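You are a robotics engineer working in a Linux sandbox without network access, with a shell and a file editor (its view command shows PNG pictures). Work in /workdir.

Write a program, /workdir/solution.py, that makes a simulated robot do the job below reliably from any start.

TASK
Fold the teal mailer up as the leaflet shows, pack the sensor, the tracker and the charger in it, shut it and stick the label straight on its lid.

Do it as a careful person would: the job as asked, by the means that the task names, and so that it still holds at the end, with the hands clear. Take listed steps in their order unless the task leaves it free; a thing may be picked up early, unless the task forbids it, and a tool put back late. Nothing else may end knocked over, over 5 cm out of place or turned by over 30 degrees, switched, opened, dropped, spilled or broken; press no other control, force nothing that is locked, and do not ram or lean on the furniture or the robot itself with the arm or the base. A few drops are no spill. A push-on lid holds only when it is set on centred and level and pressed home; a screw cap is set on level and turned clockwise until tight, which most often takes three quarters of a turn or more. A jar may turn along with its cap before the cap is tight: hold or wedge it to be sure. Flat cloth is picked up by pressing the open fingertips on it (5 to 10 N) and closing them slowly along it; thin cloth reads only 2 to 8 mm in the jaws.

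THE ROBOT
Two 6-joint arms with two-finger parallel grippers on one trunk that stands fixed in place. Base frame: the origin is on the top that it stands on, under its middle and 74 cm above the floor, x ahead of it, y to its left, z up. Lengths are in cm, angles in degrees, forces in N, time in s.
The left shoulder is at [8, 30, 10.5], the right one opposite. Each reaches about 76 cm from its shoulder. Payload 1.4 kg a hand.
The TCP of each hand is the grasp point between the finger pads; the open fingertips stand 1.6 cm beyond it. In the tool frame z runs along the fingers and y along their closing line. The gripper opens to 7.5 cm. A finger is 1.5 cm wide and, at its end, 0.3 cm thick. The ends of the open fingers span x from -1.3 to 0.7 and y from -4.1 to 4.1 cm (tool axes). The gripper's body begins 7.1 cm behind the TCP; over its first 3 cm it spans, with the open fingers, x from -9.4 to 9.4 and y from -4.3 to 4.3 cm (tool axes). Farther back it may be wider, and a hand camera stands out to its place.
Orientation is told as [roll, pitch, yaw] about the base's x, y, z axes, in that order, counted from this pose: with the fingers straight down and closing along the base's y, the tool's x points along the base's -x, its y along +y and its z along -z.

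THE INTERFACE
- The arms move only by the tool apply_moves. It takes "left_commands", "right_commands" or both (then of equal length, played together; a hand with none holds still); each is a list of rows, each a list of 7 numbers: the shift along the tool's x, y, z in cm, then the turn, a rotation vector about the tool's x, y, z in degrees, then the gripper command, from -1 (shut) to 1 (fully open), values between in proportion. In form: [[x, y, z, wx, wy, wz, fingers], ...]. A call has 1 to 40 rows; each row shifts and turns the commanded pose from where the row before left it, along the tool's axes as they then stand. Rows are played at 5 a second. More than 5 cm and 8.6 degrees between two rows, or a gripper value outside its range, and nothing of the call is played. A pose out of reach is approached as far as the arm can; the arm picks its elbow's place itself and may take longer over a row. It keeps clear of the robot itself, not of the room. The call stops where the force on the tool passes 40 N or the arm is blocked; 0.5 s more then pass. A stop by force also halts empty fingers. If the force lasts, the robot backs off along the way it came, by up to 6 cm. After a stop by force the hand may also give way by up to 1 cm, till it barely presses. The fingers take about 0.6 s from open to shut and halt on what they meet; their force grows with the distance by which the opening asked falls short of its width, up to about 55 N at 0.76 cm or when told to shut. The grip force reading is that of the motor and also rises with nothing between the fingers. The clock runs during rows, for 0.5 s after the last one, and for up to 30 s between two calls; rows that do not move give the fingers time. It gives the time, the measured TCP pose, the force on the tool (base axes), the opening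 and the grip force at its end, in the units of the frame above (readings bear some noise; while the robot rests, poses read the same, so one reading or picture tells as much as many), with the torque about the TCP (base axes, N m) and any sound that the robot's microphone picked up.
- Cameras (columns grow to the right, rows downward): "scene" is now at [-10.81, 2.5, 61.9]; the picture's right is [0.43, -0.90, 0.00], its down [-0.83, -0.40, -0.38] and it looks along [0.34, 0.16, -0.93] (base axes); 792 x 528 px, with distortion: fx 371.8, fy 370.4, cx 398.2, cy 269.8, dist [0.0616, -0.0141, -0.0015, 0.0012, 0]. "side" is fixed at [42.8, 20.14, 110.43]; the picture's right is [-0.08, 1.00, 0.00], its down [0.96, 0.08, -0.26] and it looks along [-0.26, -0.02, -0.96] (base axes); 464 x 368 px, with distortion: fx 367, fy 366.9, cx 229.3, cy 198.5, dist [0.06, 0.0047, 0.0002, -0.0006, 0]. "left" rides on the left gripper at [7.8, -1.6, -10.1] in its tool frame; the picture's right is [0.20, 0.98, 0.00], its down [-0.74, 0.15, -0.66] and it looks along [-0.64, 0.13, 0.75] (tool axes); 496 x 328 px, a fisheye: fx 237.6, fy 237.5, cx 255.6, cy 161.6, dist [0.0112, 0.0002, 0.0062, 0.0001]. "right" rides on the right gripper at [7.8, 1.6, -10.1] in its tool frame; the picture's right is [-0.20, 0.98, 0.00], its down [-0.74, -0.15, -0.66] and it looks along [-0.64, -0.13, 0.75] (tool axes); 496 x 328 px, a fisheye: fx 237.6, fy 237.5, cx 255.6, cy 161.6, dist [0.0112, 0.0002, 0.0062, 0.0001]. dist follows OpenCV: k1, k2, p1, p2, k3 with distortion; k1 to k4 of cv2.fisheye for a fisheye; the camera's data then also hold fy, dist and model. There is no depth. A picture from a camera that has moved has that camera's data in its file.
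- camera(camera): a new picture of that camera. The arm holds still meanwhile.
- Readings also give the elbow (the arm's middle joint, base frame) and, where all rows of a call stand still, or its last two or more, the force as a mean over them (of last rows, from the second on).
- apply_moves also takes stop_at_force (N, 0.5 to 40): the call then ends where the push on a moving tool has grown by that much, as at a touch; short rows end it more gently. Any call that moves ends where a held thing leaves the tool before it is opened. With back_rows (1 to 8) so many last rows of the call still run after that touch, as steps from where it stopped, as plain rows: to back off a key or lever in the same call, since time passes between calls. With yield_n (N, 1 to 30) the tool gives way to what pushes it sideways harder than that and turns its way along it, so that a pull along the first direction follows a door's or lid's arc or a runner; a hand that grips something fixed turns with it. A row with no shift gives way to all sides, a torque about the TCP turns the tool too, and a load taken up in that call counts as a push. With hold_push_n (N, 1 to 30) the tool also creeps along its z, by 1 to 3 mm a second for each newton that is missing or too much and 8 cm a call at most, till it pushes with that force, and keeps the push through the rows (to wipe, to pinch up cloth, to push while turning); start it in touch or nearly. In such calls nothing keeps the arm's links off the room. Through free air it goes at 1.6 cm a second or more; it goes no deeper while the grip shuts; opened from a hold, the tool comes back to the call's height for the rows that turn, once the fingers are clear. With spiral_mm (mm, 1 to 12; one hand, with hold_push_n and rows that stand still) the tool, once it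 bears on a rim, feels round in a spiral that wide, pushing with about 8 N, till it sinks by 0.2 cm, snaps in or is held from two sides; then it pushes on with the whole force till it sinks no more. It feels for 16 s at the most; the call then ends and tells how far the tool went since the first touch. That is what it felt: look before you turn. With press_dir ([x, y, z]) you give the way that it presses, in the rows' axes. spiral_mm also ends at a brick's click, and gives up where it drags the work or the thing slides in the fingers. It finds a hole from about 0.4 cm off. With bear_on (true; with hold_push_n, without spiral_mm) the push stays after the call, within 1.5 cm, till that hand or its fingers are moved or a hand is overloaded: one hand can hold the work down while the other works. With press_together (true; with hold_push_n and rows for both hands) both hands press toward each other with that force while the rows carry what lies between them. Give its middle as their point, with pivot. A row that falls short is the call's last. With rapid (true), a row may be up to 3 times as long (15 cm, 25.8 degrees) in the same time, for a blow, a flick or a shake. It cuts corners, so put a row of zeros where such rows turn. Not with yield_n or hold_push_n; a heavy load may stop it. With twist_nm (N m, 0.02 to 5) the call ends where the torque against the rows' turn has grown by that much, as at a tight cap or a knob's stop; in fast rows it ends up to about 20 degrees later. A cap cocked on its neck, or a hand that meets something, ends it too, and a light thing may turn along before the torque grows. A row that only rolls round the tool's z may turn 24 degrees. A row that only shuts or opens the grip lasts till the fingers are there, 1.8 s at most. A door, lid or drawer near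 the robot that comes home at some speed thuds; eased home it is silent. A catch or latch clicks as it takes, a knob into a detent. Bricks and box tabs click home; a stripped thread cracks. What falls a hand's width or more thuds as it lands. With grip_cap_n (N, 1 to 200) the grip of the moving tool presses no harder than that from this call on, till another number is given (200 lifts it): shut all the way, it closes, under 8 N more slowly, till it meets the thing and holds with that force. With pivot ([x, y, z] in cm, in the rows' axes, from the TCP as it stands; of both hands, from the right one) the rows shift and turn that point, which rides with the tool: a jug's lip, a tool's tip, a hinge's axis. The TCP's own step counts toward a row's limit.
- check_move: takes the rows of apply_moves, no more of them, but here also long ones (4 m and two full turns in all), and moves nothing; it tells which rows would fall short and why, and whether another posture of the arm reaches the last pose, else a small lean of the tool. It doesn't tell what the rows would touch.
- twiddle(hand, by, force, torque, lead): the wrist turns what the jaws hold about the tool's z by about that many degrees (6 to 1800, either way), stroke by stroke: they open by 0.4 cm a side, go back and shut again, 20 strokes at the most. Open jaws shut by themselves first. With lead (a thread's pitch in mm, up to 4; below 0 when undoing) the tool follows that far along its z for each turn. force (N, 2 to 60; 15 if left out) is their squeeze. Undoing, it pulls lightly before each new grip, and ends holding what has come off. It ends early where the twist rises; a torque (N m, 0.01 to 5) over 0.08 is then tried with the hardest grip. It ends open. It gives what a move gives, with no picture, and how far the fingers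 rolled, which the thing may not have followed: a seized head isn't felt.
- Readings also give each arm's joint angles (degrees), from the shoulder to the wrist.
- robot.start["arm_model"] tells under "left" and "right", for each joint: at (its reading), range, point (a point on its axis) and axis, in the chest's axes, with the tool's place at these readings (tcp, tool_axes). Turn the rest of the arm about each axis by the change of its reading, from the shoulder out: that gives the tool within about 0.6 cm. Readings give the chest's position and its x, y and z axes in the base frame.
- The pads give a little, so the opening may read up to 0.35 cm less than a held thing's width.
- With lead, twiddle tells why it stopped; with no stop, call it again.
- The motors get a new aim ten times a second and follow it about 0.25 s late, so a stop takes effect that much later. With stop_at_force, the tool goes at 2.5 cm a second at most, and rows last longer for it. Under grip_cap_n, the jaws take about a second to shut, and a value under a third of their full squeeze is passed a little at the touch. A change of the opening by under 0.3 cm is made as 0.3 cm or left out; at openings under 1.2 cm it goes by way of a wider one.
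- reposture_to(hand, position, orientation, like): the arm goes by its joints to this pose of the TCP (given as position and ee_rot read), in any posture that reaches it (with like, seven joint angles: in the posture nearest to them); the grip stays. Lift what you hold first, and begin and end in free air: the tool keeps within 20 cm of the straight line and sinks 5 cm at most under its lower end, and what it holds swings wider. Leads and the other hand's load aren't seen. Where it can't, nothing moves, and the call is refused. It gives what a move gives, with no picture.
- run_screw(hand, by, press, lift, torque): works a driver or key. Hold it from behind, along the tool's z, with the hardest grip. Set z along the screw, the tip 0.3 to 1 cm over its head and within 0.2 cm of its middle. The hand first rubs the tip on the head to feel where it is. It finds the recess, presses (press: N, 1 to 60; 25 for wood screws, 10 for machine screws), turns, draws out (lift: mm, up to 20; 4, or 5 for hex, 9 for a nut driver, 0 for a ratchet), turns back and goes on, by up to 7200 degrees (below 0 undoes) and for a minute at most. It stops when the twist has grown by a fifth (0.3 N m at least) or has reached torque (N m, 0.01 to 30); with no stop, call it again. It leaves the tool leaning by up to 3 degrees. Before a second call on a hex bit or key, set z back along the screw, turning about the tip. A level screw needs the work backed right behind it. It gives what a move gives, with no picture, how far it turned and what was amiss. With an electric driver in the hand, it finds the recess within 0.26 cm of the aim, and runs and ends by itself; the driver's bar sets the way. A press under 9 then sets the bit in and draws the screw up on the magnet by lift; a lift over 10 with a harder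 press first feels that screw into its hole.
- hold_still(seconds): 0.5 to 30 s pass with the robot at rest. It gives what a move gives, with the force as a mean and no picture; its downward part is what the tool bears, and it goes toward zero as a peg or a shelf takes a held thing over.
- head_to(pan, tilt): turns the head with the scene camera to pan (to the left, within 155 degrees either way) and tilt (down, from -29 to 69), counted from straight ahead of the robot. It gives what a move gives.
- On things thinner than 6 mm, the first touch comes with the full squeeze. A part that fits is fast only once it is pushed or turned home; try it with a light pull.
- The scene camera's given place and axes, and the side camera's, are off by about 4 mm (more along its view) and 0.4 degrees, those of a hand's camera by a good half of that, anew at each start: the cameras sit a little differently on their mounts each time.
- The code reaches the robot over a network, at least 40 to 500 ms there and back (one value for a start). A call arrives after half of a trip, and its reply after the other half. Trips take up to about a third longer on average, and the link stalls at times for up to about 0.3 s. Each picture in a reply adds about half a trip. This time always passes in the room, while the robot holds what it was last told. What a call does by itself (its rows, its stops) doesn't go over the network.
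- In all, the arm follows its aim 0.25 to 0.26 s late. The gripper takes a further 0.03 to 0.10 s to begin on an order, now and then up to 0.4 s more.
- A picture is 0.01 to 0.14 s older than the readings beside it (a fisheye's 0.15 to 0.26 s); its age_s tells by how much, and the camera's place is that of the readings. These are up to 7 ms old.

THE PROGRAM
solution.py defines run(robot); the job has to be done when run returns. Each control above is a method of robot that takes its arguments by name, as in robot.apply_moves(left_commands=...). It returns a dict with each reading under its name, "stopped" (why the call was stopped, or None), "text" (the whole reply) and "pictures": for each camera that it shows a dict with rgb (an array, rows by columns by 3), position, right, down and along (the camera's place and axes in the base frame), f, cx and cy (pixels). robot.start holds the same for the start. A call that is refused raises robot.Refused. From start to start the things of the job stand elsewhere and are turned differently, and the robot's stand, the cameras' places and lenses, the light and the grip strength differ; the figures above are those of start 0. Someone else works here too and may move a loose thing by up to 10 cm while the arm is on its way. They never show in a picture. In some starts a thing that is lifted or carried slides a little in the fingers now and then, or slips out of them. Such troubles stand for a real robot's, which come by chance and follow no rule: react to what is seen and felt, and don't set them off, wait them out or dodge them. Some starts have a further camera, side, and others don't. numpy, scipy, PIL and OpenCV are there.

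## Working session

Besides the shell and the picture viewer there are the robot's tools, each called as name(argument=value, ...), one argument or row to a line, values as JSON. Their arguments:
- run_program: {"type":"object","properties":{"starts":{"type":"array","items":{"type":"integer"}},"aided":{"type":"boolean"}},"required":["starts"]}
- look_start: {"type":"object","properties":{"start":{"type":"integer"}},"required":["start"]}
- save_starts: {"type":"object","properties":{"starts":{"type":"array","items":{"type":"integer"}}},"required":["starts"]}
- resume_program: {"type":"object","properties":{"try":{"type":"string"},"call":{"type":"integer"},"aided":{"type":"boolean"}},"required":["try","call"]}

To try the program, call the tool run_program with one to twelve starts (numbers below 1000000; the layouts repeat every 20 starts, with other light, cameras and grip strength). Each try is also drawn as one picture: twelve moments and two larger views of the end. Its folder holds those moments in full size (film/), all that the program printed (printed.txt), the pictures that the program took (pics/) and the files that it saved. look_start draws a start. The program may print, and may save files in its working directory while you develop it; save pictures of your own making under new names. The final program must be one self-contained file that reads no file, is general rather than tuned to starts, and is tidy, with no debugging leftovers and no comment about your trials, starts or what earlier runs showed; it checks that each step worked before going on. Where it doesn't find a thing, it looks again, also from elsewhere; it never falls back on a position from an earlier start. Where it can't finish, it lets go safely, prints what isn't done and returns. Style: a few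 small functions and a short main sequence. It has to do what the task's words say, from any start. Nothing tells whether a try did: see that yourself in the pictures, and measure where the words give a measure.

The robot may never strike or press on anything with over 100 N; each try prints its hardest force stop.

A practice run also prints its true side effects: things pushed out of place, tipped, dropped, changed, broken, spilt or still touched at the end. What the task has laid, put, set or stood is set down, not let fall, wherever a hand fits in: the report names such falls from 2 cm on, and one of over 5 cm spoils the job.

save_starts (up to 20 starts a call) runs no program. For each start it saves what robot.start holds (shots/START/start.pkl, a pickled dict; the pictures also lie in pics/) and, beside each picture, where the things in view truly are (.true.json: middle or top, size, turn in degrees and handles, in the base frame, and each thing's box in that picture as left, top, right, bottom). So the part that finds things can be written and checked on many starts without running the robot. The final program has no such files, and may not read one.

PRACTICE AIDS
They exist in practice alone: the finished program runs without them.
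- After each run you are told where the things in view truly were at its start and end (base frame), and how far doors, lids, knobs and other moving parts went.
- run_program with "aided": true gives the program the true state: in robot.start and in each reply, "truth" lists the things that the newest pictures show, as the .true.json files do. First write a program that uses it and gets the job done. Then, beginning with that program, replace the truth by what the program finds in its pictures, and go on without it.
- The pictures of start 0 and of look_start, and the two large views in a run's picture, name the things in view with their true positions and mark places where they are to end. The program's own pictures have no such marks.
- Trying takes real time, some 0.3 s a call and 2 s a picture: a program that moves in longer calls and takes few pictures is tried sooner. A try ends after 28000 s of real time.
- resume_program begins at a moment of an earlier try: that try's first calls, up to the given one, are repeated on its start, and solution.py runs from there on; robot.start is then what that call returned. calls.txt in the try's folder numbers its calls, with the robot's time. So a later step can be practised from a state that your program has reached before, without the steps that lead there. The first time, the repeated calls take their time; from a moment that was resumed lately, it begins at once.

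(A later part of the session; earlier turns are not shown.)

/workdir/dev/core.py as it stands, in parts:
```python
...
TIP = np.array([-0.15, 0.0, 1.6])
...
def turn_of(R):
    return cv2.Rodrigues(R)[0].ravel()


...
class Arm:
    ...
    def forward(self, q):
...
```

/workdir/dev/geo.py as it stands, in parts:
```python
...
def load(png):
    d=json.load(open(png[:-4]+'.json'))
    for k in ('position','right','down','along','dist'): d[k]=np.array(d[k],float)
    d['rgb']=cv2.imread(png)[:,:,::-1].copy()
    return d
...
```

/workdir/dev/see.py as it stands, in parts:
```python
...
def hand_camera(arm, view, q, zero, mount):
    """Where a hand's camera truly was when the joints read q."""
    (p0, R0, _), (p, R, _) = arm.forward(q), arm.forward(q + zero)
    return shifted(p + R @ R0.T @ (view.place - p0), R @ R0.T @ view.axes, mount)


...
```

```bash
cd /workdir/dev; cat core.py fold.py
```

```text
import cv2
import numpy as np
from scipy.ndimage import map_coordinates
from scipy.optimize import least_squares
from scipy.spatial.transform import Rotation

X, Y, Z = np.eye(3)
DOWN = np.diag([-1.0, 1.0, -1.0])
TIP = np.array([-0.15, 0.0, 1.6])
JOINTS = [0, 1, 3, 4, 5, 6]
STIFFNESS = np.array([80.0, 80.0, 80.0, 10.0, 10.0, 10.0])
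FRICTION = np.radians([0.45, 0.85, 0.95, 0.8, 0.85, 0.8])
OPEN = 7.5


class Stuck(Exception):
    """A step could not be done."""


def unit(v):
    v = np.asarray(v, float)
    return v / np.linalg.norm(v)


def spin(w):
    return cv2.Rodrigues(np.asarray(w, float))[0]


def turn(axis, degrees):
    return spin(unit(axis) * np.radians(degrees))


def turn_of(R):
    return cv2.Rodrigues(R)[0].ravel()


def hand(yaw, tilt=0.0, roll=0.0):
    """Tool axes: heading, fingers tilted toward the heading, then leaned to its left."""
    return turn(Z, yaw) @ turn(X, roll) @ turn(Y, -tilt) @ DOWN


class Aim:
    """Where the fingertips should be, with the opening and the force they should exert."""

    def __init__(self, p, R, gap=0.0, force=(0, 0, 0)):
        self.p, self.R, self.gap, self.force = np.asarray(p, float), R, gap, np.asarray(force, float)

    def but(self, by=(0, 0, 0), **changes):
        fields = {"p": self.p + by, "R": self.R, "gap": self.gap, "force": self.force}
        return Aim(**{**fields, **changes})

    def toward(self, other, t):
        R = spin(turn_of(other.R @ self.R.T) * t) @ self.R
        return Aim(self.p + (other.p - self.p) * t, R, self.gap + (other.gap - self.gap) * t,
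                   self.force + (other.force - self.force) * t)


class Arm:
    """Kinematics of one arm, with the joint zero errors and the friction of its soft joints."""

    def __init__(self, start, name):
        model, chest = start["arm_model"][name], np.array([0.0, 0.0, 10.5])
        self.name = name
        self.home = np.radians(model["at"])[JOINTS]
        self.limits = np.radians(model["range"])[JOINTS]
        self.points = np.array(model["point"])[JOINTS] + chest
        self.axes = np.array([unit(model["axis"][j]) for j in JOINTS])
        self.tool = Rotation.from_matrix(np.array(model["tool_axes"]).T).as_matrix()
        self.tip = np.array(model["tcp"]) + chest + self.tool @ TIP
        self.zero = np.zeros(6)
        self.mount = np.zeros(6)
        self.trim = np.zeros(6)
        self.way = np.zeros(6)
        self.read(start)
        self.resync()

    def forward(self, q):
        R, t, points, axes = np.eye(3), np.zeros(3), [], []
        for point, axis, angle in zip(self.points, self.axes, q - self.home):
            points.append(R @ point + t)
            axes.append(R @ axis)
            step = spin(axis * angle)
            t, R = t + R @ (point - step @ point), R @ step
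        p, axes = R @ self.tip + t, np.array(axes)
        return p, R @ self.tool, np.vstack([np.cross(axes, p - np.array(points)).T, 15 * axes.T])

    def inverse(self, p, R, q, margin=0.0):
        low, high = (self.limits + self.zero[:, None] + np.radians([margin, -margin])).T
        for _ in range(60):
            at, axes, jacobian = self.forward(q)
            error = np.r_[p - at, 15 * turn_of(R @ axes.T)]
            if np.linalg.norm(error) < 0.005:
                break
            weight = np.array([1, 1, 1, 0.3, 0.3, 0.3])
            free = np.ones(6)
            for _ in range(2):
                J = jacobian * weight[:, None] * free
                step = J.T @ np.linalg.solve(J @ J.T + 0.05 * np.eye(6), error * weight)
                free = free * ~(((q <= low) & (step < 0)) | ((q >= high) & (step > 0)))
            if np.abs(step).max() < 1e-4:
                break
            q = np.clip(q + step * min(1, 0.3 / np.abs(step).max()), low, high)
        return q, np.linalg.norm(error)

    def read(self, reply):
        self.q = np.radians(reply[self.name + "_joint angles"])[JOINTS]
        R = Rotation.from_euler("xyz", reply[self.name + "_ee_rot"], degrees=True).as_matrix() @ DOWN
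        self.told = (np.array(reply[self.name + "_position"]) + R @ TIP, R)
        self.gap = reply[self.name + "_gripper_width"]
        self.force = np.array(reply[self.name + "_ft_force"])

    def pose(self):
        return self.forward(self.q + self.zero)[:2]

    def resync(self):
        self.sent, self.goal = self.told, self.q + self.zero
        self.aim = Aim(*self.pose(), gap=self.aim.gap if hasattr(self, "aim") else OPEN)

    def command(self, aim):
        """The pose to send so that the hand comes to lie at the aim and exerts its force."""
        goal, _ = self.inverse(aim.p, aim.R, self.goal, margin=1.5)
        self.way = np.clip(self.way + (goal - self.goal) / np.radians(0.15), -1, 1)
        self.goal, self.aim = goal, aim
        load = self.forward(goal)[2][:3].T @ aim.force / 100 / STIFFNESS
        q = goal - self.zero + self.way * FRICTION + self.trim + load
        return self.forward(np.clip(q, *(self.limits + np.radians([0.3, -0.3])).T))[:2]

    def rows(self, pose, count):
        (p0, R0), (p1, R1) = self.sent, pose
        shift, w = (p1 - R1 @ TIP - p0 + R0 @ TIP) / count, turn_of(R0.T @ R1) / count
        self.sent = pose
        grip = float(np.clip(2 * self.aim.gap / OPEN - 1, -1, 1))
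        return [[*map(float, (R0 @ spin(w * k)).T @ shift), *map(float, np.degrees(w)), grip] for k in range(count)]


def steps(a, b, stride, swing):
    return int(np.ceil(max(1e-6, np.linalg.norm(a[0] - b[0]) / stride, np.degrees(np.linalg.norm(turn_of(a[1].T @ b[1]))) / swing)))


class Rig:
    """Both arms and the cameras."""

    def __init__(self, robot):
        self.robot = robot
        self.left, self.right = Arm(robot.start, "left"), Arm(robot.start, "right")
        self.reply = robot.start

    def take(self, reply):
        self.reply = reply
        for arm in (self.left, self.right):
            arm.read(reply)
            if reply["stopped"]:
                arm.resync()
        return reply

    def move(self, paths, speed=15.0, rest=0, **options):
        """Lead each arm through its list of aims, in step with the other, at speed cm/s."""
        paths = {arm: path if isinstance(path, list) else [path] for arm, path in paths.items()}
        rows = {arm: [] for arm in paths}
        for k in range(max(map(len, paths.values()))):
            legs = {arm: (arm.aim, path[min(k, len(path) - 1)]) for arm, path in paths.items()}
            count = max(steps((a.p, a.R), (b.p, b.R), speed / 5, 7.0) for a, b in legs.values())
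            for i in range(1, count + 1):
                poses = {arm: arm.command(a.toward(b, i / count)) for arm, (a, b) in legs.items()}
                split = max(steps(arm.sent, pose, 4.6, 8.5) for arm, pose in poses.items())
                for arm, pose in poses.items():
                    rows[arm] += arm.rows(pose, split)
        for arm in paths:
            rows[arm] += [[0.0] * 6 + [rows[arm][-1][6]]] * rest
        for first in range(0, max(map(len, rows.values())), 40):
            chunk = {arm.name + "_commands": part[first:first + 40] for arm, part in rows.items()}
            if self.take(self.robot.apply_moves(**chunk, **options))["stopped"]:
                return False
        return True

    def settle(self, arms, tolerance=0.2, tries=3):
        """In free air, trim the commands until the joints stand at their goals."""
        for _ in range(tries):
            off = [arm for arm in arms if np.linalg.norm(arm.pose()[0] - arm.forward(arm.goal)[0]) > tolerance]
            if not off:
                return
            for arm in off:
                error = arm.goal - arm.zero - arm.q
                short = (error * arm.way > 0) | (np.abs(error) < np.radians(0.15))
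                arm.trim = np.clip(arm.trim + np.where(short, error, 0.5 * error), -0.02, 0.02)
                arm.way = np.where(short, arm.way, np.sign(error))
            self.move({arm: arm.aim for arm in off}, rest=1)

    def picture(self, name):
        self.shot = self.robot.camera(camera=name)
        return self.shot["pictures"][name]
from core import *


class Frame:
    """The mailer's floor: u to its front, v to the side that is worked on (the left if side is 1), z up."""

    def __init__(self, x, y, yaw, side=1):
        self.x, self.y, self.yaw, self.side = x, y, yaw, side
        self.axes = turn(Z, yaw) * [1, side, 1]

    def on(self, side):
        return Frame(self.x, self.y, self.yaw, side)

    def at(self, p):
        return self.axes @ p + [self.x, self.y, 0]

    def aim(self, p, along, camera, gap=0.0, force=(0, 0, 0), finger=None):
        """An aim in this frame; with finger, p is the tip of the finger that lies that way."""
        z = unit(self.axes @ along)
        y = unit(np.cross(z, self.axes @ camera))
        p = self.at(p)
        if finger is not None:
            p = p - np.sign(y @ self.axes @ finger) * y * gap / 2
        return Aim(p, np.c_[np.cross(y, z), y, z], gap, self.axes @ force)


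def way(heading, dip):
    """A direction by its heading and its angle below the level."""
    heading, dip = np.radians([heading, dip])
    return np.array([np.cos(heading) * np.cos(dip), np.sin(heading) * np.cos(dip), -np.sin(dip)])
```

```bash
cd /workdir/dev; cat see.py harness.py build.sh; cat exp.py
```

```text
from core import *

HALF_OUTLINE = [(11.93, 0), (11.93, 9.48), (11.75, 9.6), (11.7, 12.2), (10.25, 14.6), (5.65, 14.6), (5.65, 16.12),
                (5.35, 16.3), (5.05, 23.0), (-5.05, 23.0), (-5.35, 16.3), (-5.65, 16.12), (-5.65, 14.6),
                (-10.25, 14.6), (-11.7, 12.2), (-11.75, 9.6), (-11.95, 8.9), (-12.3, 9.6), (-13.0, 11.0),
                (-14.6, 12.6), (-16.9, 14.1), (-20.4, 14.1), (-22.2, 8.8), (-23.0, 8.65), (-23.0, 8.3),
                (-26.6, 8.3), (-27.6, 8.0), (-28.35, 7.3), (-28.65, 6.3), (-28.65, 0)]


class View:
    """A picture with its lens and its place; axes holds right, down and along as columns."""

    def __init__(self, picture):
        self.rgb = picture["rgb"]
        self.place = np.array(picture["position"], float)
        self.axes = np.array([picture["right"], picture["down"], picture["along"]], float).T
        self.K = np.array([[picture["f"], 0, picture["cx"]], [0, picture["fy"], picture["cy"]], [0, 0, 1]])
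        self.dist, self.fisheye = np.array(picture["dist"], float), picture["model"] == "fisheye"

    def project(self, points):
        x, y, z = np.moveaxis((np.asarray(points, float) - self.place) @ self.axes, -1, 0)
        k = self.dist
        if self.fisheye:
            r = np.hypot(x, y) + 1e-9
            t = np.minimum(np.arctan2(r, z), 1.7)
            scale = t * (1 + k[0] * t ** 2 + k[1] * t ** 4 + k[2] * t ** 6 + k[3] * t ** 8) / r
            u, v = x * scale, y * scale
        else:
            x, y = x / np.maximum(z, 1e-3), y / np.maximum(z, 1e-3)
            r = np.minimum(x * x + y * y, 2.5)
            scale = 1 + k[0] * r + k[1] * r ** 2 + k[4] * r ** 3
            u = x * scale + 2 * k[2] * x * y + k[3] * (r + 2 * x * x)
            v = y * scale + k[2] * (r + 2 * y * y) + 2 * k[3] * x * y
        return np.stack([self.K[0, 0] * u + self.K[0, 2], self.K[1, 1] * v + self.K[1, 2]], -1)

    def rays(self, pixels):
        """Directions in the camera's own axes."""
        undo = cv2.fisheye.undistortPoints if self.fisheye else cv2.undistortPoints
        flat = undo(np.asarray(pixels, float).reshape(-1, 1, 2), self.K, self.dist).reshape(-1, 2)
        rays = np.c_[flat, np.ones(len(flat))]
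        return rays / np.linalg.norm(rays, axis=1, keepdims=True)

    def plan(self, xs, ys, z):
        """The picture as seen from above on the level z, with x down the rows."""
        grid = np.stack([*np.meshgrid(xs, ys, indexing="ij"), np.full((len(xs), len(ys)), z)], -1)
        at = self.project(grid).astype(np.float32)
        return cv2.remap(self.rgb, at[..., 0], at[..., 1], cv2.INTER_CUBIC)


def tealness(rgb):
    r, g, b = np.moveaxis(cv2.GaussianBlur(rgb.astype(np.float32), (0, 0), 0.7), -1, 0)
    return np.minimum(g, b + 0.15 * g) - r


def card_border(view):
    """Pixels where the teal card ends against something that is not the dark robot."""
    teal, level = tealness(view.rgb), view.rgb.max(2).astype(np.float32)
    sure = cv2.morphologyEx(((teal > 0.25 * level) & (teal > 14)).astype(np.uint8), cv2.MORPH_OPEN, np.ones((3, 3)))
    count, labels, stats, _ = cv2.connectedComponentsWithStats(sure)
    big = np.isin(labels, 1 + np.nonzero(stats[1:, 4] > 0.2 * stats[1:, 4].max(initial=1))[0]).astype(np.uint8)
    contours = cv2.findContours(big, cv2.RETR_EXTERNAL, cv2.CHAIN_APPROX_NONE)[0]
    pixels = np.vstack([np.zeros((0, 2))] + [c[::3, 0] for c in contours])
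    slope = np.gradient(cv2.GaussianBlur(big.astype(np.float32), (0, 0), 2))
    out = -np.stack([map_coordinates(s, pixels.T[::-1], order=1) for s in slope[::-1]], -1)
    out /= np.linalg.norm(out, axis=1, keepdims=True) + 1e-9
    offsets = np.arange(-4, 6.01, 0.5)
    line = (pixels[:, None] + offsets[:, None] * out[:, None]).T[::-1]
    profile, light = (map_coordinates(image, line, order=1, cval=np.nan).T for image in (teal, level))
    inner, outer = profile[:, :2].mean(1), profile[:, -3:].mean(1)
    share = np.clip((profile - outer[:, None]) / (inner - outer + 1e-9)[:, None], 0, 1)
    good = (outer < 0.3 * inner) & (light[:, -3:].mean(1) > 0.55 * light[:, :2].mean(1))
    return (pixels + out * (offsets[0] - 0.25 + 0.5 * share.sum(1))[:, None])[good]


def outline_field():
    """Signed distance to the flat blank's outline, 20 cells a centimetre, from u = -40 and v = 0."""
    inside = np.zeros((1300, 700), np.uint8)
    corners = (np.array(HALF_OUTLINE)[:, ::-1] + [0, 40]) * 20
    cv2.fillPoly(inside, [np.round(corners * 16).astype(np.int32)], 1, shift=4)
    out, within = (cv2.distanceTransform(mask, cv2.DIST_L2, 0) for mask in (1 - inside, inside))
    return cv2.GaussianBlur((out - within + inside - 0.5).astype(float) / 20, (0, 0), 1)


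OUTLINE = outline_field()


def off_outline(place, axes, rays, pose):
    """By what angle each ray misses the outline of the flat blank that lies at pose (x, y, yaw)."""
    rays = rays @ axes.T
    reach = (0.25 - place[2]) / np.minimum(rays[:, 2], -0.05)
    u, v, _ = ((place + rays * reach[:, None] - [pose[0], pose[1], 0]) @ turn(Z, pose[2])).T
    miss = map_coordinates(OUTLINE, [(u + 40) * 20, np.abs(v) * 20], order=1, mode="nearest")
    return miss / reach * np.sqrt(np.maximum(-rays[:, 2], 0.05))


def find_flat(view):
    """Pose of the flat blank by search over the table."""
    rays = view.rays(card_border(view))
    down = rays @ view.axes.T
    spots = view.place + down * (-view.place[2] / down[:, 2:])
    rays = rays[spots[:, 0] > -12]
    if len(rays) < 60:
        return None
    middle = np.median(spots[spots[:, 0] > -12], 0)
    fits = [least_squares(lambda pose: off_outline(view.place, view.axes, rays, pose) * 60,
                          [*(middle + turn(Z, yaw) @ [4, 0, 0])[:2], yaw], loss="cauchy", f_scale=0.7, x_scale=[1, 1, 3])
            for yaw in range(-75, 76, 15)]
    best = min(fits, key=lambda fit: fit.cost)
    return best.x if np.mean(np.abs(best.fun) < 0.5) > 0.5 else None


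def robust_fit(misses, first, spread, widths, trust=0.2):
    """Gauss-Newton steps that heed only misses of about each width, and keep near the first guess."""
    x = np.array(first, float)
    for width in widths:
        miss = misses(x)
        slopes = np.stack([(misses(x + step) - miss) * 500 for step in np.diag(spread) / 500], 1)
        weights = trust / min(width, 2 * widths[-1]) ** 2 / (1 + (miss / width) ** 2) ** 2
        normal = slopes.T @ (slopes * weights[:, None]) + np.eye(len(x))
        x -= spread * np.linalg.solve(normal, slopes.T @ (weights * miss) + (x - first) / spread)
    return x


def shifted(place, axes, error):
    return place + axes @ error[:3], axes @ spin(np.radians(error[3:]))


def hand_camera(arm, view, q, zero, mount):
    """Where a hand's camera truly was when the joints read q."""
    (p0, R0, _), (p, R, _) = arm.forward(q), arm.forward(q + zero)
    return shifted(p + R @ R0.T @ (view.place - p0), R @ R0.T @ view.axes, mount)


def calibrate(arms, scene, shots, pose):
    """Fit joint zeros, camera mounts and the blank's pose to pictures of the flat blank."""
    rays = [view.rays(card_border(view)) for view in [scene] + [view for _, view, _ in shots]]
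    spread = np.r_[[9.0] * 3, [0.4] * 6, ([2.0] * 6 + [0.2] * 3 + [0.25] * 3) * 2]
    first = np.r_[pose, np.zeros(30)]

    def misses(x):
        cameras = [shifted(scene.place, scene.axes, x[3:9])]
        for arm, view, q in shots:
            own = x[9:].reshape(2, 12)[arms.index(arm)]
            cameras.append(hand_camera(arm, view, q, np.radians(own[:6]), own[6:]))
        return np.concatenate([off_outline(*camera, r, x[:3]) for camera, r in zip(cameras, rays)])

    x = robust_fit(misses, first, spread, np.geomspace(0.05, 0.003, 30))
    return x, misses(x)

import os, pickle, time
np.set_printoptions(precision=2, suppress=True, linewidth=220)
TRUE = {}


class Counting:
    """Dev only: counts the calls, and keeps the truth and readings beside each picture."""
    def __init__(s, robot, n=0): s.robot, s.n, s.start, s.Refused, s.log, s.last = robot, n, robot.start, robot.Refused, [], robot.start
    def __getattr__(s, name):
        def call(**k):
            s.n += 1
            r = getattr(s.robot, name)(**k)
            if 'truth' in r: TRUE.update({t['name']: t for t in r['truth']})
            if name == 'camera':
                s.log.append((s.n, k['camera'], r.get('truth'), s.last.get('left_joint angles'), s.last.get('right_joint angles')))
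            elif name != 'check_move':
                s.last = r
                odd = [f'{k[:18]}: {str(v)[:110]}' for k, v in r.items() if v and ('reach' in k or 'sound' in k or 'hear' in k or k == 'stopped')]
                if odd: print('     !', s.n, r['clock'], *odd)
            return r
        return call


def show(rig, *arms, tag=''):
    for a in arms:
        p, R = a.pose()
        print(rig.robot.n, rig.reply['clock'], tag, a.name[0], 'aim', a.aim.p.round(1), 'err', (p - a.aim.p).round(1), np.degrees(turn_of(R @ a.aim.R.T)).round(), 'F', a.force.round(), 'w', a.gap)


SHORT = {'right': '+', 'left': '-', 'wall': '', 'front ear': 'fe', 'back ear': 'be', 'lid wing': 'wing', ' ': ''}
def truth(rig, tag='', cameras=('scene',)):
    seen = {}
    for c in cameras:
        if c in rig.robot.start.get('pictures', {}) or c != 'side' or getattr(rig, 'has_side', False):
            rig.picture(c); seen.update({t['name']: t for t in rig.shot.get('truth', [])})
    out = []
    for n, t in seen.items():
        if n == 'teal mailer': out.insert(0, f"box {t['centre']} {t['yaw'] - 90:.0f} tilt {t['tilt']}")
        elif n.startswith('teal') and abs(t.get('now', 0)) > 1.5:
            n = n[12:]
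            for a, b in SHORT.items(): n = n.replace(a, b)
            out.append(f"{n} {t['now']:.0f}")
    print('  T', rig.robot.n, tag, *sorted(out, key=lambda s: not s.startswith('box')), sep=' ')


def mark(start):
    return (start['clock'], tuple(start['left_joint angles']), tuple(start['right_joint angles']))


def run(robot):
    state = None
    if robot.start['clock'] > 0:
        import glob
        for path in sorted(glob.glob('/workdir/runs/*/ck_*.mark'), reverse=True):
            if open(path).read() == repr(mark(robot.start)):
                state = pickle.load(open(path[:-5] + '.pkl', 'rb')); print('resumed', path); break
    if state is None:
        robot = Counting(robot); job = Job(robot); done = 0
        job.has_side = 'side' in robot.start['pictures']
    else:
        done, n, fields, arms = state
        robot = Counting(robot, n); job = Job.__new__(Job); job.__dict__.update(thaw(fields, job)); job.robot = robot
    try:
        for k, step in list(enumerate(STEPS))[done:LAST]:
            t0 = time.process_time()
            step(job)
            job.take(robot.hold_still(seconds=0.5))
            pickle.dump((k + 1, robot.n, freeze({a: b for a, b in job.__dict__.items() if a not in ('robot', 'shot')}), None), open(f'ck_{k + 1}.pkl', 'wb'))
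            open(f'ck_{k + 1}.mark', 'w').write(repr(mark(job.reply)))
            print(f'== {k + 1} {getattr(step, "__name__", "")} call {robot.n} t {job.reply["clock"]} cpu {time.process_time() - t0:.0f}')
    except Stuck as why:
        print('STUCK', why)
    finally:
        pickle.dump(robot.log, open('log.pkl', 'wb'))


def freeze(x):
    if isinstance(x, dict): return {k: freeze(v) for k, v in x.items()}
    if isinstance(x, (list, tuple)): return type(x)(freeze(v) for v in x)
    if type(x).__name__ in globals() and hasattr(x, '__dict__'): return {'__class__': type(x).__name__, **freeze(x.__dict__)}
    return x


def thaw(x, job):
    if isinstance(x, dict):
        x = {k: thaw(v, job) for k, v in x.items()}
        if '__class__' in x:
            c = globals()[x.pop('__class__')]; o = c.__new__(c); o.__dict__.update(x); return o
        return x
    if isinstance(x, (list, tuple)): return type(x)(thaw(v, job) for v in x)
    return x
#!/bin/bash
cd /workdir/dev; cat core.py $(ls see.py 2>/dev/null) <(grep -v '^from core' fold.py) $(ls steps.py 2>/dev/null) harness.py exp.py | grep -v '^from core\|^from see\|^from fold' > ../solution.py; python3 -c "import sys; sys.path.insert(0,'..'); import solution"

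class Job(Rig):
    pass
def views(job):
    job.robot.head_to(pan=0,tilt=69)
    data=[('scene',job.picture('scene'),None)]; rng=np.random.default_rng(3); arms=(job.left,job.right); poses=[]
    while len(poses)<16:
        pair=[]
        for arm,s in zip(arms,(-1,1)):
            while True:
                p=np.array([28,20 if s<0 else -2,10.])+rng.uniform(-1,1,3)*[9,3,5]; H=hand(s*rng.uniform(45,125),rng.uniform(5,45),rng.uniform(-20,20))
                q,e=arm.inverse(p,H,arm.home,margin=4); cam=p+H@[7.8,0,-11.7]; hit=cam+(H@[-.64,0,.75])*18
                if e<.01 and np.hypot(cam[0]-8,cam[1]+30*s)>15 and hit[0]<33 and (H@[-.64,0,.75])[2]<-.3: break
            pair.append(Aim(p,H))
        poses.append(pair)
    for k in list(range(16))+[0,3,0,7,3,0]:
        job.move(dict(zip(arms,poses[k])),rest=4)
        data+=[(arm.name,job.picture(arm.name),arm.q) for arm in arms]
    pickle.dump((job.robot.start,data,TRUE),open('views.pkl','wb'))
STEPS=[views]; LAST=9
```

```bash
cd /workdir/dev; cat tv.py; cat tc.py; python3 - <<'E'
import pickle,json
s=pickle.load(open('/workdir/shots/11/start.pkl','rb'))
print(json.dumps(s['arm_model']['left']))
print(json.dumps(s['arm_model']['right']))
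print([k for k in s])
print({k:v for k,v in s['pictures']['left'].items() if k!='rgb'})
E
```

```text
import pickle,sys,time,glob
from see import *
np.set_printoptions(precision=2,suppress=True,linewidth=200)
ALL={}
for f in sorted(glob.glob(sys.argv[1])):
    st,data,T=pickle.load(open(f,'rb')); arms=[Arm(st,'left'),Arm(st,'right')]
    t=T['teal mailer']; a=T['teal mailer right inner wall']['centre']; b=T['teal mailer left inner wall']['centre']
    pose=[*t['centre'][:2],np.degrees(np.arctan2(b[0]-a[0],a[1]-b[1]))]; print(f,pose)
    for name in('left','right'):
        arm=arms[name=='right']; prev=arm.q; rows=[]
        for n,p,q in data[1:]:
            if n!=name: continue
            v=View(p); r=v.rays(card_border(v)); fn=lambda z:off_outline(*hand_camera(arm,v,q,np.radians(z),np.zeros(6)),r,pose)
            z=robust_fit(fn,np.zeros(6),np.full(6,5.),np.geomspace(.08,.003,30)); m=fn(z)
            a,b=arm.forward(q),arm.forward(q+np.radians(z)); rows.append((q,np.sign(q-prev),z,v,r,np.median(np.abs(m))*237))
            if '11' in f and name=='left': print(' ',name[0],np.degrees(q).round(),np.sign(q-prev).astype(int),'z',z.round(1),'tip',(b[0]-a[0]).round(1),len(m),f'{np.median(np.abs(m))*237:.2f}')
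            prev=q
        ALL[f,name]=(arm,pose,rows)
pickle.dump(ALL,open('allv.pkl','wb'))
import pickle,sys,time,glob
from see import *
np.set_printoptions(precision=2,suppress=True,linewidth=200)
for f in sorted(glob.glob(sys.argv[1])):
    st,data,T=pickle.load(open(f,'rb')); arms=[Arm(st,'left'),Arm(st,'right')]
    t0=time.time(); scene=View(data[0][1]); pose=find_flat(scene); t1=time.time()
    shots=[(arms[n=='right'],View(p),q) for n,p,q in data[1:]]
    x,m=calibrate(arms,scene,shots,pose); t=T['teal mailer']
    print(f[8:-10],'true',t['centre'][:2],t['yaw']-90,'scene',pose,'fit',x[:3],'cam',x[3:9],f'{t1-t0:.1f} {time.time()-t1:.1f}s n',len(m),'med px',(np.median(np.abs(m))*237).round(2),'in',np.mean(np.abs(m)<.006).round(2))
    print('   L',x[9:15],x[15:21],'R',x[21:27],x[27:])
    if len(sys.argv)>2:
        S=22; im=np.full((46*S,52*S,3),255,np.uint8); px=lambda P:np.c_[(26-P[:,1])*S,(15-P[:,0])*S]
        O=np.array(HALF_OUTLINE); O=np.r_[O,O[::-1]*[1,-1]]; cv2.polylines(im,[(px(O)*16).round().astype(np.int32)],True,(0,0,0),1,cv2.LINE_AA,4)
        for arm,view,q in [(None,scene,None)]+shots:
            if arm: own=x[9:].reshape(2,12)[arms.index(arm)]; pl,ax=hand_camera(arm,view,q,np.radians(own[:6]),own[6:])
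            else: pl,ax=shifted(view.place,view.axes,x[3:9])
            r=view.rays(card_border(view))@ax.T; P=(pl+r*((.25-pl[2])/r[:,2:])-[x[0],x[1],0])@turn(Z,x[2])
            for p in px(P): cv2.circle(im,tuple(np.clip(p*16,-9e4,9e4).astype(int).tolist()),24,(0,160,0) if not arm else (0,0,255) if arm.name=='left' else (255,0,0),-1,cv2.LINE_AA,4)
        cv2.imwrite('../view/m.png',im)
{"at": [0.55, 25.02, 0.0, 75.9, 80.27, 89.16, 0.85], "range": [[-148.0, 173.0], [-88.0, 118.0], [0.0, 0.0], [2.0, 175.0], [-88.0, 88.0], [2.0, 178.0], [-118.0, 118.0]], "point": [[6.0, 30.0, -4.09], [8.0, 29.98, 0.0], [8.0, 29.98, 0.0], [19.16, 29.87, 23.93], [44.35, 29.63, 25.18], [48.15, 29.6, 17.7], [44.13, 29.59, 14.25]], "axis": [[0.0, 0.0, -1.0], [0.0095, 1.0, 0.0], [0.0, 0.0, 0.0], [0.0095, 1.0, 0.0], [0.0095, 1.0, 0.0], [0.9997, -0.0095, -0.0207], [0.0208, 0.0145, 0.9997]], "slides": [false, false, false, false, false, false, false], "tcp": [39.46, 29.37, 1.25], "tool_axes": [[-0.9998, -0.0053, 0.0209], [-0.0056, 0.9999, -0.0143], [-0.0208, -0.0145, -0.9997]]}
{"at": [0.61, 25.86, 0.0, 73.77, 81.49, 89.11, -0.58], "range": [[-148.0, 173.0], [-88.0, 118.0], [0.0, 0.0], [2.0, 175.0], [-88.0, 88.0], [2.0, 178.0], [-118.0, 118.0]], "point": [[6.0, -30.0, -4.09], [8.0, -29.98, 0.0], [8.0, -29.98, 0.0], [19.52, -29.85, 23.76], [44.67, -29.58, 25.57], [48.48, -29.54, 18.1], [44.46, -29.53, 14.65]], "axis": [[0.0, 0.0, 1.0], [-0.0107, 0.9999, 0.0], [0.0, 0.0, 0.0], [-0.0107, 0.9999, 0.0], [-0.0107, 0.9999, 0.0], [-0.9997, -0.0107, 0.0197], [-0.0199, 0.0153, -0.9997]], "slides": [false, false, false, false, false, false, false], "tcp": [39.8, -29.42, 1.64], "tool_axes": [[-0.9996, -0.0208, 0.0196], [-0.0205, 0.9997, 0.0157], [-0.0199, 0.0153, -0.9997]]}
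['stopped', 'text', 'clock', 'left_position', 'left_ee_rot', 'left_ft_force', 'left_torque', 'left_gripper_width', 'left_gripper_force', 'left_joint angles', 'left_elbow', 'right_position', 'right_ee_rot', 'right_ft_force', 'right_torque', 'right_gripper_width', 'right_gripper_force', 'right_joint angles', 'right_elbow', 'chest position', 'chest axes', 'head pan, tilt', 'pictures', 'arm_model']
{'position': array([31.94, 27.88, 22.11]), 'right': array([-0.2066,  0.9784, -0.01  ]), 'down': array([0.7517, 0.1652, 0.6385]), 'along': array([ 0.6264,  0.1244, -0.7695]), 'f': 237.6, 'cx': 255.6, 'cy': 161.6, 'fy': 237.5, 'dist': array([0.0112, 0.0002, 0.0062, 0.0001]), 'model': 'fisheye', 'age_s': 0.225}
```

```bash
cd /workdir/dev; cat > tm.py <<'E'
import pickle,sys,time
from see import *
np.set_printoptions(precision=2,suppress=True,linewidth=220)
ALL=pickle.load(open('allv.pkl','rb'))
for key,(arm,pose,rows) in ALL.items():
    print(key,pose)
    for q,d,z,v,r,res in rows[:16]:
        pl,ax=hand_camera(arm,v,q,np.radians(z),np.zeros(6))
        a,b=arm.forward(q),arm.forward(q+np.radians(z))
        w=np.degrees(turn_of(b[1]@a[1].T))
        tcp=lambda f:f[0]-f[1]@TIP
        print(' q',np.degrees(q).round(),'z',z.round(1),'dtcp',(tcp(b)-tcp(a)).round(1),'w',w.round(1),'w tool',(a[1].T@w).round(1),len(r),round(res,2))
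E
python3 tm.py
```

```text
('../runs/016_start11/views.pkl', 'left') [25.8, 9.1, np.float64(1.583148670784301)]
 q [  21.  -15.  113.   79.   73. -101.] z [ 2.1 -4.3  3.  -4.4  0.4  0.5] dtcp [ 0.1 -0.8  0.3] w [-1.8 -5.3 -1.6] w tool [-4.7  1.1  3.2] 196 0.23
 q [ 32. -14. 114.  74.  77. -87.] z [ 3.1 -3.8  2.9 -4.5  0.7  1.1] dtcp [-0.1 -1.2  0.3] w [-2.5 -4.6 -1.9] w tool [-4.7 -0.1  3.1] 210 0.23
 q [ 10.  -3. 109.  72.  58. -87.] z [ 0.8 -4.7  4.4 -5.1  0.3 -1.2] dtcp [ 0.1 -0.3  0.1] w [-0.8 -6.1 -1.8] w tool [-4.2  0.   4.8] 179 0.23
 q [ 21. -11. 106.  78.  71. -53.] z [ 2.6 -4.   3.  -4.7  0.9  0.4] dtcp [ 0.1 -0.9  0.1] w [-1.4 -5.5 -2. ] w tool [-4.  -2.4  3.8] 160 0.33
 q [ 25. -14. 124.  59.  76. -65.] z [ 2.3 -4.8  3.3 -4.1  1.   0.4] dtcp [-0.1 -0.7  0.4] w [-1.6 -5.3 -1.7] w tool [-4.6 -1.6  3.1] 180 0.29
 q [ 13.  -3. 116.  75.  68. -85.] z [ 1.7 -4.8  4.1 -5.4  0.3 -0.4] dtcp [ 0.2 -0.7 -0.2] w [-1.3 -6.1 -2.2] w tool [-5.   0.   4.3] 233 0.45
 q [  16.  -21.  127.   59.   60. -100.] z [ 1.4 -5.   3.1 -3.9  0.7 -0.2] dtcp [ 0.  -0.4  0.7] w [-1.  -5.9 -1.4] w tool [-4.3  1.   4.3] 216 0.25
 q [ 25.  -0. 100.  76.  86. -58.] z [ 2.4 -3.8  3.5 -4.8  0.6  0. ] dtcp [ 0.  -1.1  0.1] w [-1.7 -4.8 -2.3] w tool [-4.3 -2.3  2.7] 185 0.32
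 q [ 24. -11. 120.  69.  76. -91.] z [ 2.6 -4.3  3.2 -4.4  0.7  0.5] dtcp [ 0.  -0.9  0.2] w [-1.7 -5.1 -2.1] w tool [-4.7  0.6  3.3] 210 0.24
 q [ 10. -12. 121.  61.  62. -87.] z [ 1.3 -4.6  3.3 -4.2  0.4 -1.2] dtcp [ 0.2 -0.5  0.5] w [-0.4 -6.  -2.3] w tool [-4.2 -0.   4.8] 199 0.29
 q [ 40. -24. 115.  80.  86. -78.] z [ 5.  -3.   1.7 -3.7  1.1  2.7] dtcp [-0.4 -1.5  0.3] w [-2.8 -4.  -2.1] w tool [-4.6 -0.9  2.5] 198 0.24
 q [ 32. -10. 123.  60.  84. -92.] z [ 3.1 -3.9  3.1 -4.2  1.   0.9] dtcp [-0.2 -1.2  0.4] w [-2.1 -4.6 -2.1] w tool [-4.8  0.7  2.6] 205 0.17
 q [ 16. -11. 110.  82.  58. -93.] z [ 1.5 -4.7  3.7 -5.   0.2 -0.2] dtcp [ 0.1 -0.6  0.1] w [-1.5 -6.  -1.7] w tool [-4.3  0.4  4.7] 189 0.23
 q [ 15. -11. 118.  56.  68. -59.] z [ 0.9 -4.8  3.8 -4.4  0.3 -1.2] dtcp [ 0.  -0.3  0.5] w [-0.9 -5.8 -1.9] w tool [-4.  -2.4  4. ] 136 0.29
 q [ 32. -24. 122.  67.  89. -59.] z [ 4.1 -3.7  1.8 -3.   1.5  1.4] dtcp [-0.2 -1.2  0.6] w [-1.9 -4.6 -2.3] w tool [-4.2 -2.3  2.5] 237 0.4
 q [ 23.  -7. 116.  83.  59. -78.] z [ 2.  -4.7  4.1 -6.1 -0.   0.4] dtcp [ 0.1 -0.8 -0.6] w [-2.6 -6.  -1.7] w tool [-4.7 -0.7  4.8] 186 0.23
('../runs/016_start11/views.pkl', 'right') [25.8, 9.1, np.float64(1.583148670784301)]
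 q [ 45.  14. 102.  53.  75. -77.] z [ 0.5 -0.5  1.  -0.1  2.6  4.7] dtcp [-0.3 -0.9 -0.3] w [-2.4 -0.1 -4.5] w tool [0.  2.6 4.4] 236 0.37
 q [ 52.   6. 112.  42.  71. -10.] z [-0.1 -0.1  1.1 -0.3  2.2  4. ] dtcp [ 0.  -0.6 -0.6] w [-2.   0.6 -4.4] w tool [2.1 1.  4.3] 201 0.29
 q [ 47.   3. 105.  48.  86.  -6.] z [ 0.9 -0.2  1.  -0.4  2.3  4.6] dtcp [-0.4 -0.1 -0.4] w [-0.7  0.3 -4.3] w tool [1.9 0.6 3.9] 159 0.24
 q [ 41.  18.  85.  80.  61. -76.] z [ 0.9 -0.2  0.5 -0.1  2.5  5. ] dtcp [-0.4 -0.5 -0.2] w [-3.8  0.  -3.4] w tool [0.2 2.7 4.3] 210 0.38
 q [ 64.  -2. 113.  48.  89. -36.] z [0.4 0.4 0.6 0.  2.2 4.2] dtcp [-0.1 -0.5 -0.5] w [-1.1 -0.  -4.3] w tool [1.1 2.  3.8] 238 0.36
 q [ 38.  26.  79.  76.  63. -65.] z [ 0.9 -0.2  0.4 -0.   2.6  5. ] dtcp [-0.4 -0.4 -0.1] w [-3.6  0.2 -3.6] w tool [0.7 2.6 4.4] 200 0.36
 q [ 55.  -4. 105.  62.  67. -40.] z [ 0.6 -0.   0.7  0.1  2.5  4.7] dtcp [-0.2 -0.5 -0.5] w [-2.8  0.5 -4.3] w tool [1.3 2.1 4.5] 199 0.38
 q [ 71.   1.  99.  62.  91. -53.] z [ 0.7 -0.1  1.3 -0.1  2.4  5.1] dtcp [-0.2 -0.7 -0.5] w [-1.  -0.4 -4.8] w tool [0.6 2.3 4.3] 199 0.2
 q [ 60.  17.  77.  84.  79. -54.] z [0.9 0.3 0.4 0.1 2.6 4.9] dtcp [-0.2 -0.4 -0.3] w [-2.6 -1.4 -4. ] w tool [0.9 2.6 4.2] 214 0.33
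 q [ 54.   4. 106.  53.  85. -66.] z [1.1 0.2 0.5 0.2 2.4 4.8] dtcp [-0.4 -0.5 -0.4] w [-1.6  0.  -4.2] w tool [0.  2.3 3.8] 230 0.4
 q [ 62.   9.  90.  68.  93. -44.] z [ 0.7  0.1  0.7 -0.   2.4  4.7] dtcp [-0.2 -0.4 -0.3] w [-1.  -0.9 -4.4] w tool [1.1 2.1 4. ] 222 0.37
 q [ 59.  10. 103.  56.  94. -39.] z [ 1.1 -0.   0.9 -0.3  2.4  4.8] dtcp [-0.4 -0.3 -0.3] w [-0.9 -1.2 -4.1] w tool [1.5 1.7 3.7] 244 0.43
 q [52. 26. 73. 73. 86.  1.] z [1.  0.2 0.3 0.  2.8 5.1] dtcp [-0.3  0.1 -0.3] w [-1.9 -1.2 -4.4] w tool [2.7 0.4 4.1] 166 0.27
 q [ 62.  18.  79.  67. 111.   6.] z [-0.5 -0.2  2.1 -2.1  1.2  2.9] dtcp [ 0.4 -0.2 -0.7] w [ 1.  -1.  -3.5] w tool [ 1.3 -0.2  3.5] 122 0.19
 q [42. 17. 81. 71. 78. -4.] z [ 0.9 -0.3  0.9 -0.4  2.7  5.1] dtcp [-0.3 -0.  -0.3] w [-2.  -0.3 -4.5] w tool [2.5 0.4 4.3] 168 0.25
 q [ 63.  20.  87.  69. 100.   2.] z [ 0.3 -0.1  1.2 -0.7  2.3  4.6] dtcp [ 0.  -0.2 -0.4] w [-0.5 -2.  -4.4] w tool [2.3 0.1 4.2] 155 0.3
('../runs/016_start14/views.pkl', 'left') [23.5, 13.0, np.float64(10.858349474155958)]
 q [  21.  -14.  113.   79.   73. -101.] z [-0.1  0.2  0.2 -0.3  1.4 -1.7] dtcp [ 0.3  0.4 -0.2] w [ 1.3 -0.9 -1.5] w tool [0.4 1.4 1.6] 197 0.24
 q [ 32. -14. 115.  74.  77. -87.] z [-0.2  0.1  0.3 -0.1  1.3 -1.9] dtcp [ 0.3  0.4 -0.1] w [ 1.2 -0.9 -1.5] w tool [0.2 1.3 1.7] 202 0.28
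 q [ 11.  -2. 108.  72.  58. -87.] z [-0.  -0.1  0.5 -0.   1.3 -2. ] dtcp [ 0.   0.4 -0.3] w [ 1.2 -0.9 -1.6] w tool [0.3 1.3 1.8] 168 0.2
 q [ 22. -11. 107.  78.  71. -53.] z [-0.2 -0.2  0.5 -0.1  1.2 -2. ] dtcp [ 0.2  0.5 -0.2] w [ 1.2 -0.9 -1.5] w tool [-0.6  1.1  1.7] 157 0.22
 q [ 25. -14. 124.  58.  76. -65.] z [ 0.1 -0.   0.3 -0.   1.4 -1.6] dtcp [ 0.2  0.4 -0.1] w [ 1.5 -0.8 -1.3] w tool [-0.4  1.4  1.6] 166 0.2
 q [ 13.  -3. 116.  75.  68. -85.] z [ 0.5  0.5 -0.2 -0.4  1.5 -1.7] dtcp [ 0.4  0.2 -0.2] w [ 1.  -1.  -2.2] w tool [-0.   1.5  2.2] 197 0.31
 q [  16.  -21.  128.   59.   60. -100.] z [-0.2  0.3  0.3 -0.1  1.4 -1.9] dtcp [ 0.2  0.4 -0.3] w [ 1.5 -0.9 -1. ] w tool [0.5 1.3 1.5] 204 0.26
 q [ 25.  -1. 100.  76.  86. -58.] z [-0.1 -0.5  0.4 -0.1  1.2 -1.6] dtcp [0.1 0.4 0.1] w [ 1.1 -0.7 -1.4] w tool [-0.7  1.   1.5] 167 0.27
 q [ 24. -10. 120.  69.  77. -92.] z [ 0.1  0.2  0.2 -0.1  1.5 -1.8] dtcp [ 0.2  0.3 -0.1] w [ 1.3 -0.8 -1.9] w tool [0.3 1.5 1.9] 201 0.22
 q [ 10. -12. 122.  61.  63. -87.] z [ 0.1  0.2  0.2 -0.1  1.2 -1.9] dtcp [ 0.1  0.3 -0.3] w [ 1.4 -0.7 -1.6] w tool [0.4 1.2 1.8] 185 0.22
 q [ 40. -23. 115.  80.  86. -78.] z [ 0.1 -0.1  0.4 -0.1  1.4 -1.7] dtcp [ 0.3  0.3 -0. ] w [ 1.3 -1.  -1.6] w tool [-0.1  1.4  1.8] 190 0.22
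 q [ 32. -10. 123.  60.  84. -92.] z [ 0.2  0.2  0.1 -0.1  1.5 -1.7] dtcp [ 0.3  0.2 -0. ] w [ 1.5 -0.8 -1.7] w tool [0.3 1.5 1.9] 189 0.2
 q [ 16. -11. 109.  82.  59. -93.] z [-0.1 -0.2  0.5 -0.2  1.4 -1.9] dtcp [ 0.2  0.4 -0.3] w [ 1.  -1.2 -1.6] w tool [0.1 1.4 1.8] 186 0.23
 q [ 15. -11. 118.  56.  68. -59.] z [-0.5 -0.2  0.6 -0.1  0.8 -2.1] dtcp [ 0.1  0.6 -0.3] w [ 1.2 -0.8 -1.1] w tool [-0.4  0.9  1.5] 140 0.27
 q [ 32. -24. 122.  67.  89. -59.] z [ 0.1 -0.2  0.4 -0.1  1.3 -1.7] dtcp [ 0.2  0.4 -0. ] w [ 1.5 -0.8 -1.4] w tool [-0.5  1.2  1.8] 207 0.29
 q [ 23.  -7. 116.  83.  59. -78.] z [ 0.   0.1  0.4 -0.6  1.5 -2. ] dtcp [ 0.4  0.3 -0.4] w [ 0.6 -1.4 -2. ] w tool [-0.4  1.5  2. ] 180 0.19
('../runs/016_start14/views.pkl', 'right') [23.5, 13.0, np.float64(10.858349474155958)]
 q [ 46.  14. 102.  53.  75. -77.] z [-2.4  0.5 -0.2  2.3 -1.7 -0.4] dtcp [ 0.1 -1.3 -0.3] w [-0.5  2.9 -1.7] w tool [-2.  -0.9  2.6] 231 0.36
 q [ 52.   6. 111.  42.  71. -10.] z [-2.4  0.1  0.5  2.4 -2.1 -0.6] dtcp [-0.1 -1.3 -0.3] w [-0.9  3.2 -1.1] w tool [-1.7  1.7  2.5] 258 0.36
 q [ 47.   2. 105.  49.  85.  -7.] z [-1.9 -0.1  0.8  1.5 -2.6 -0.4] dtcp [-0.4 -1.  -0.5] w [ 0.   3.2 -0.5] w tool [-2.1  1.8  1.6] 139 0.17
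 q [ 41.  18.  85.  80.  61. -76.] z [-1.7  1.1 -1.   2.4 -1.2 -0.3] dtcp [ 0.1 -0.8  0. ] w [-0.6  2.6 -1.6] w tool [-1.6 -1.   2.4] 194 0.27
 q [ 64.  -2. 113.  48.  89. -35.] z [-2.4 -0.2  0.8  1.9 -2.4 -0.6] dtcp [ 0.  -1.3 -0.6] w [-1.3  3.  -1. ] w tool [-2.7  1.   1.7] 233 0.36
 q [ 38.  26.  79.  76.  63. -65.] z [-1.7  0.9 -1.   2.4 -1.4 -0.1] dtcp [ 0.  -0.8  0. ] w [-0.3  2.7 -1.6] w tool [-1.8 -0.7  2.5] 188 0.3
 q [ 56.  -4. 105.  62.  67. -40.] z [-2.7  0.3  0.2  2.9 -2.1 -1.1] dtcp [ 0.  -1.3 -0.2] w [-1.3  3.2 -1.2] w tool [-2.3  0.6  2.7] 221 0.24
 q [ 71.   1.  98.  62.  91. -53.] z [-2.1 -0.2  0.8  2.  -2.1 -0.3] dtcp [ 0.1 -1.3 -0.6] w [-1.7  2.7 -1.2] w tool [-3.   0.3  1.7] 215 0.36
 q [ 60.  16.  78.  84.  79. -55.] z [-1.6  0.3  0.   2.1 -1.3 -0. ] dtcp [ 0.  -1.  -0.1] w [-1.4  2.3 -1.6] w tool [-2.4  0.1  2.1] 214 0.34
 q [ 54.   3. 106.  53.  85. -66.] z [-2.2  0.4  0.   2.2 -2.3 -0.5] dtcp [-0.1 -1.1 -0.5] w [-0.8  3.2 -1.1] w tool [-2.8 -0.6  1.9] 244 0.29
 q [ 61.   9.  90.  68.  93. -44.] z [-1.9 -0.1  0.6  1.7 -2.  -0.1] dtcp [-0.1 -1.2 -0.4] w [-1.   2.8 -1.3] w tool [-2.7  0.5  1.6] 214 0.3
 q [ 59.  10. 103.  56.  94. -39.] z [-2.  -0.   0.4  1.9 -2.1 -0.3] dtcp [-0.1 -1.2 -0.3] w [-0.9  2.9 -1.3] w tool [-2.9  0.7  1.5] 257 0.31
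 q [52. 26. 73. 73. 86.  1.] z [-1.3 -0.4  0.9  1.6 -1.5  0.4] dtcp [-0.3 -1.  -0. ] w [-0.7  2.6 -1.5] w tool [-1.3  2.1  1.8] 155 0.25
 q [ 62.  18.  78.  67. 111.   6.] z [-1.3  0.2  0.5  1.7 -2.1  0.7] dtcp [-0.3 -0.9 -0.6] w [-0.8  3.  -1.3] w tool [-1.5  2.8  1. ] 120 0.21
 q [42. 17. 81. 71. 78. -3.] z [-1.6 -0.   0.3  1.9 -1.8  0.1] dtcp [-0.4 -0.9 -0. ] w [-0.1  2.9 -1.4] w tool [-1.7  1.7  2.1] 152 0.24
 q [ 64.  20.  87.  69. 100.   2.] z [-1.7 -0.6  1.4  1.1 -1.8  0.4] dtcp [-0.2 -1.2 -0.3] w [-0.8  2.5 -1.9] w tool [-1.6  2.2  1.7] 214 0.36
```

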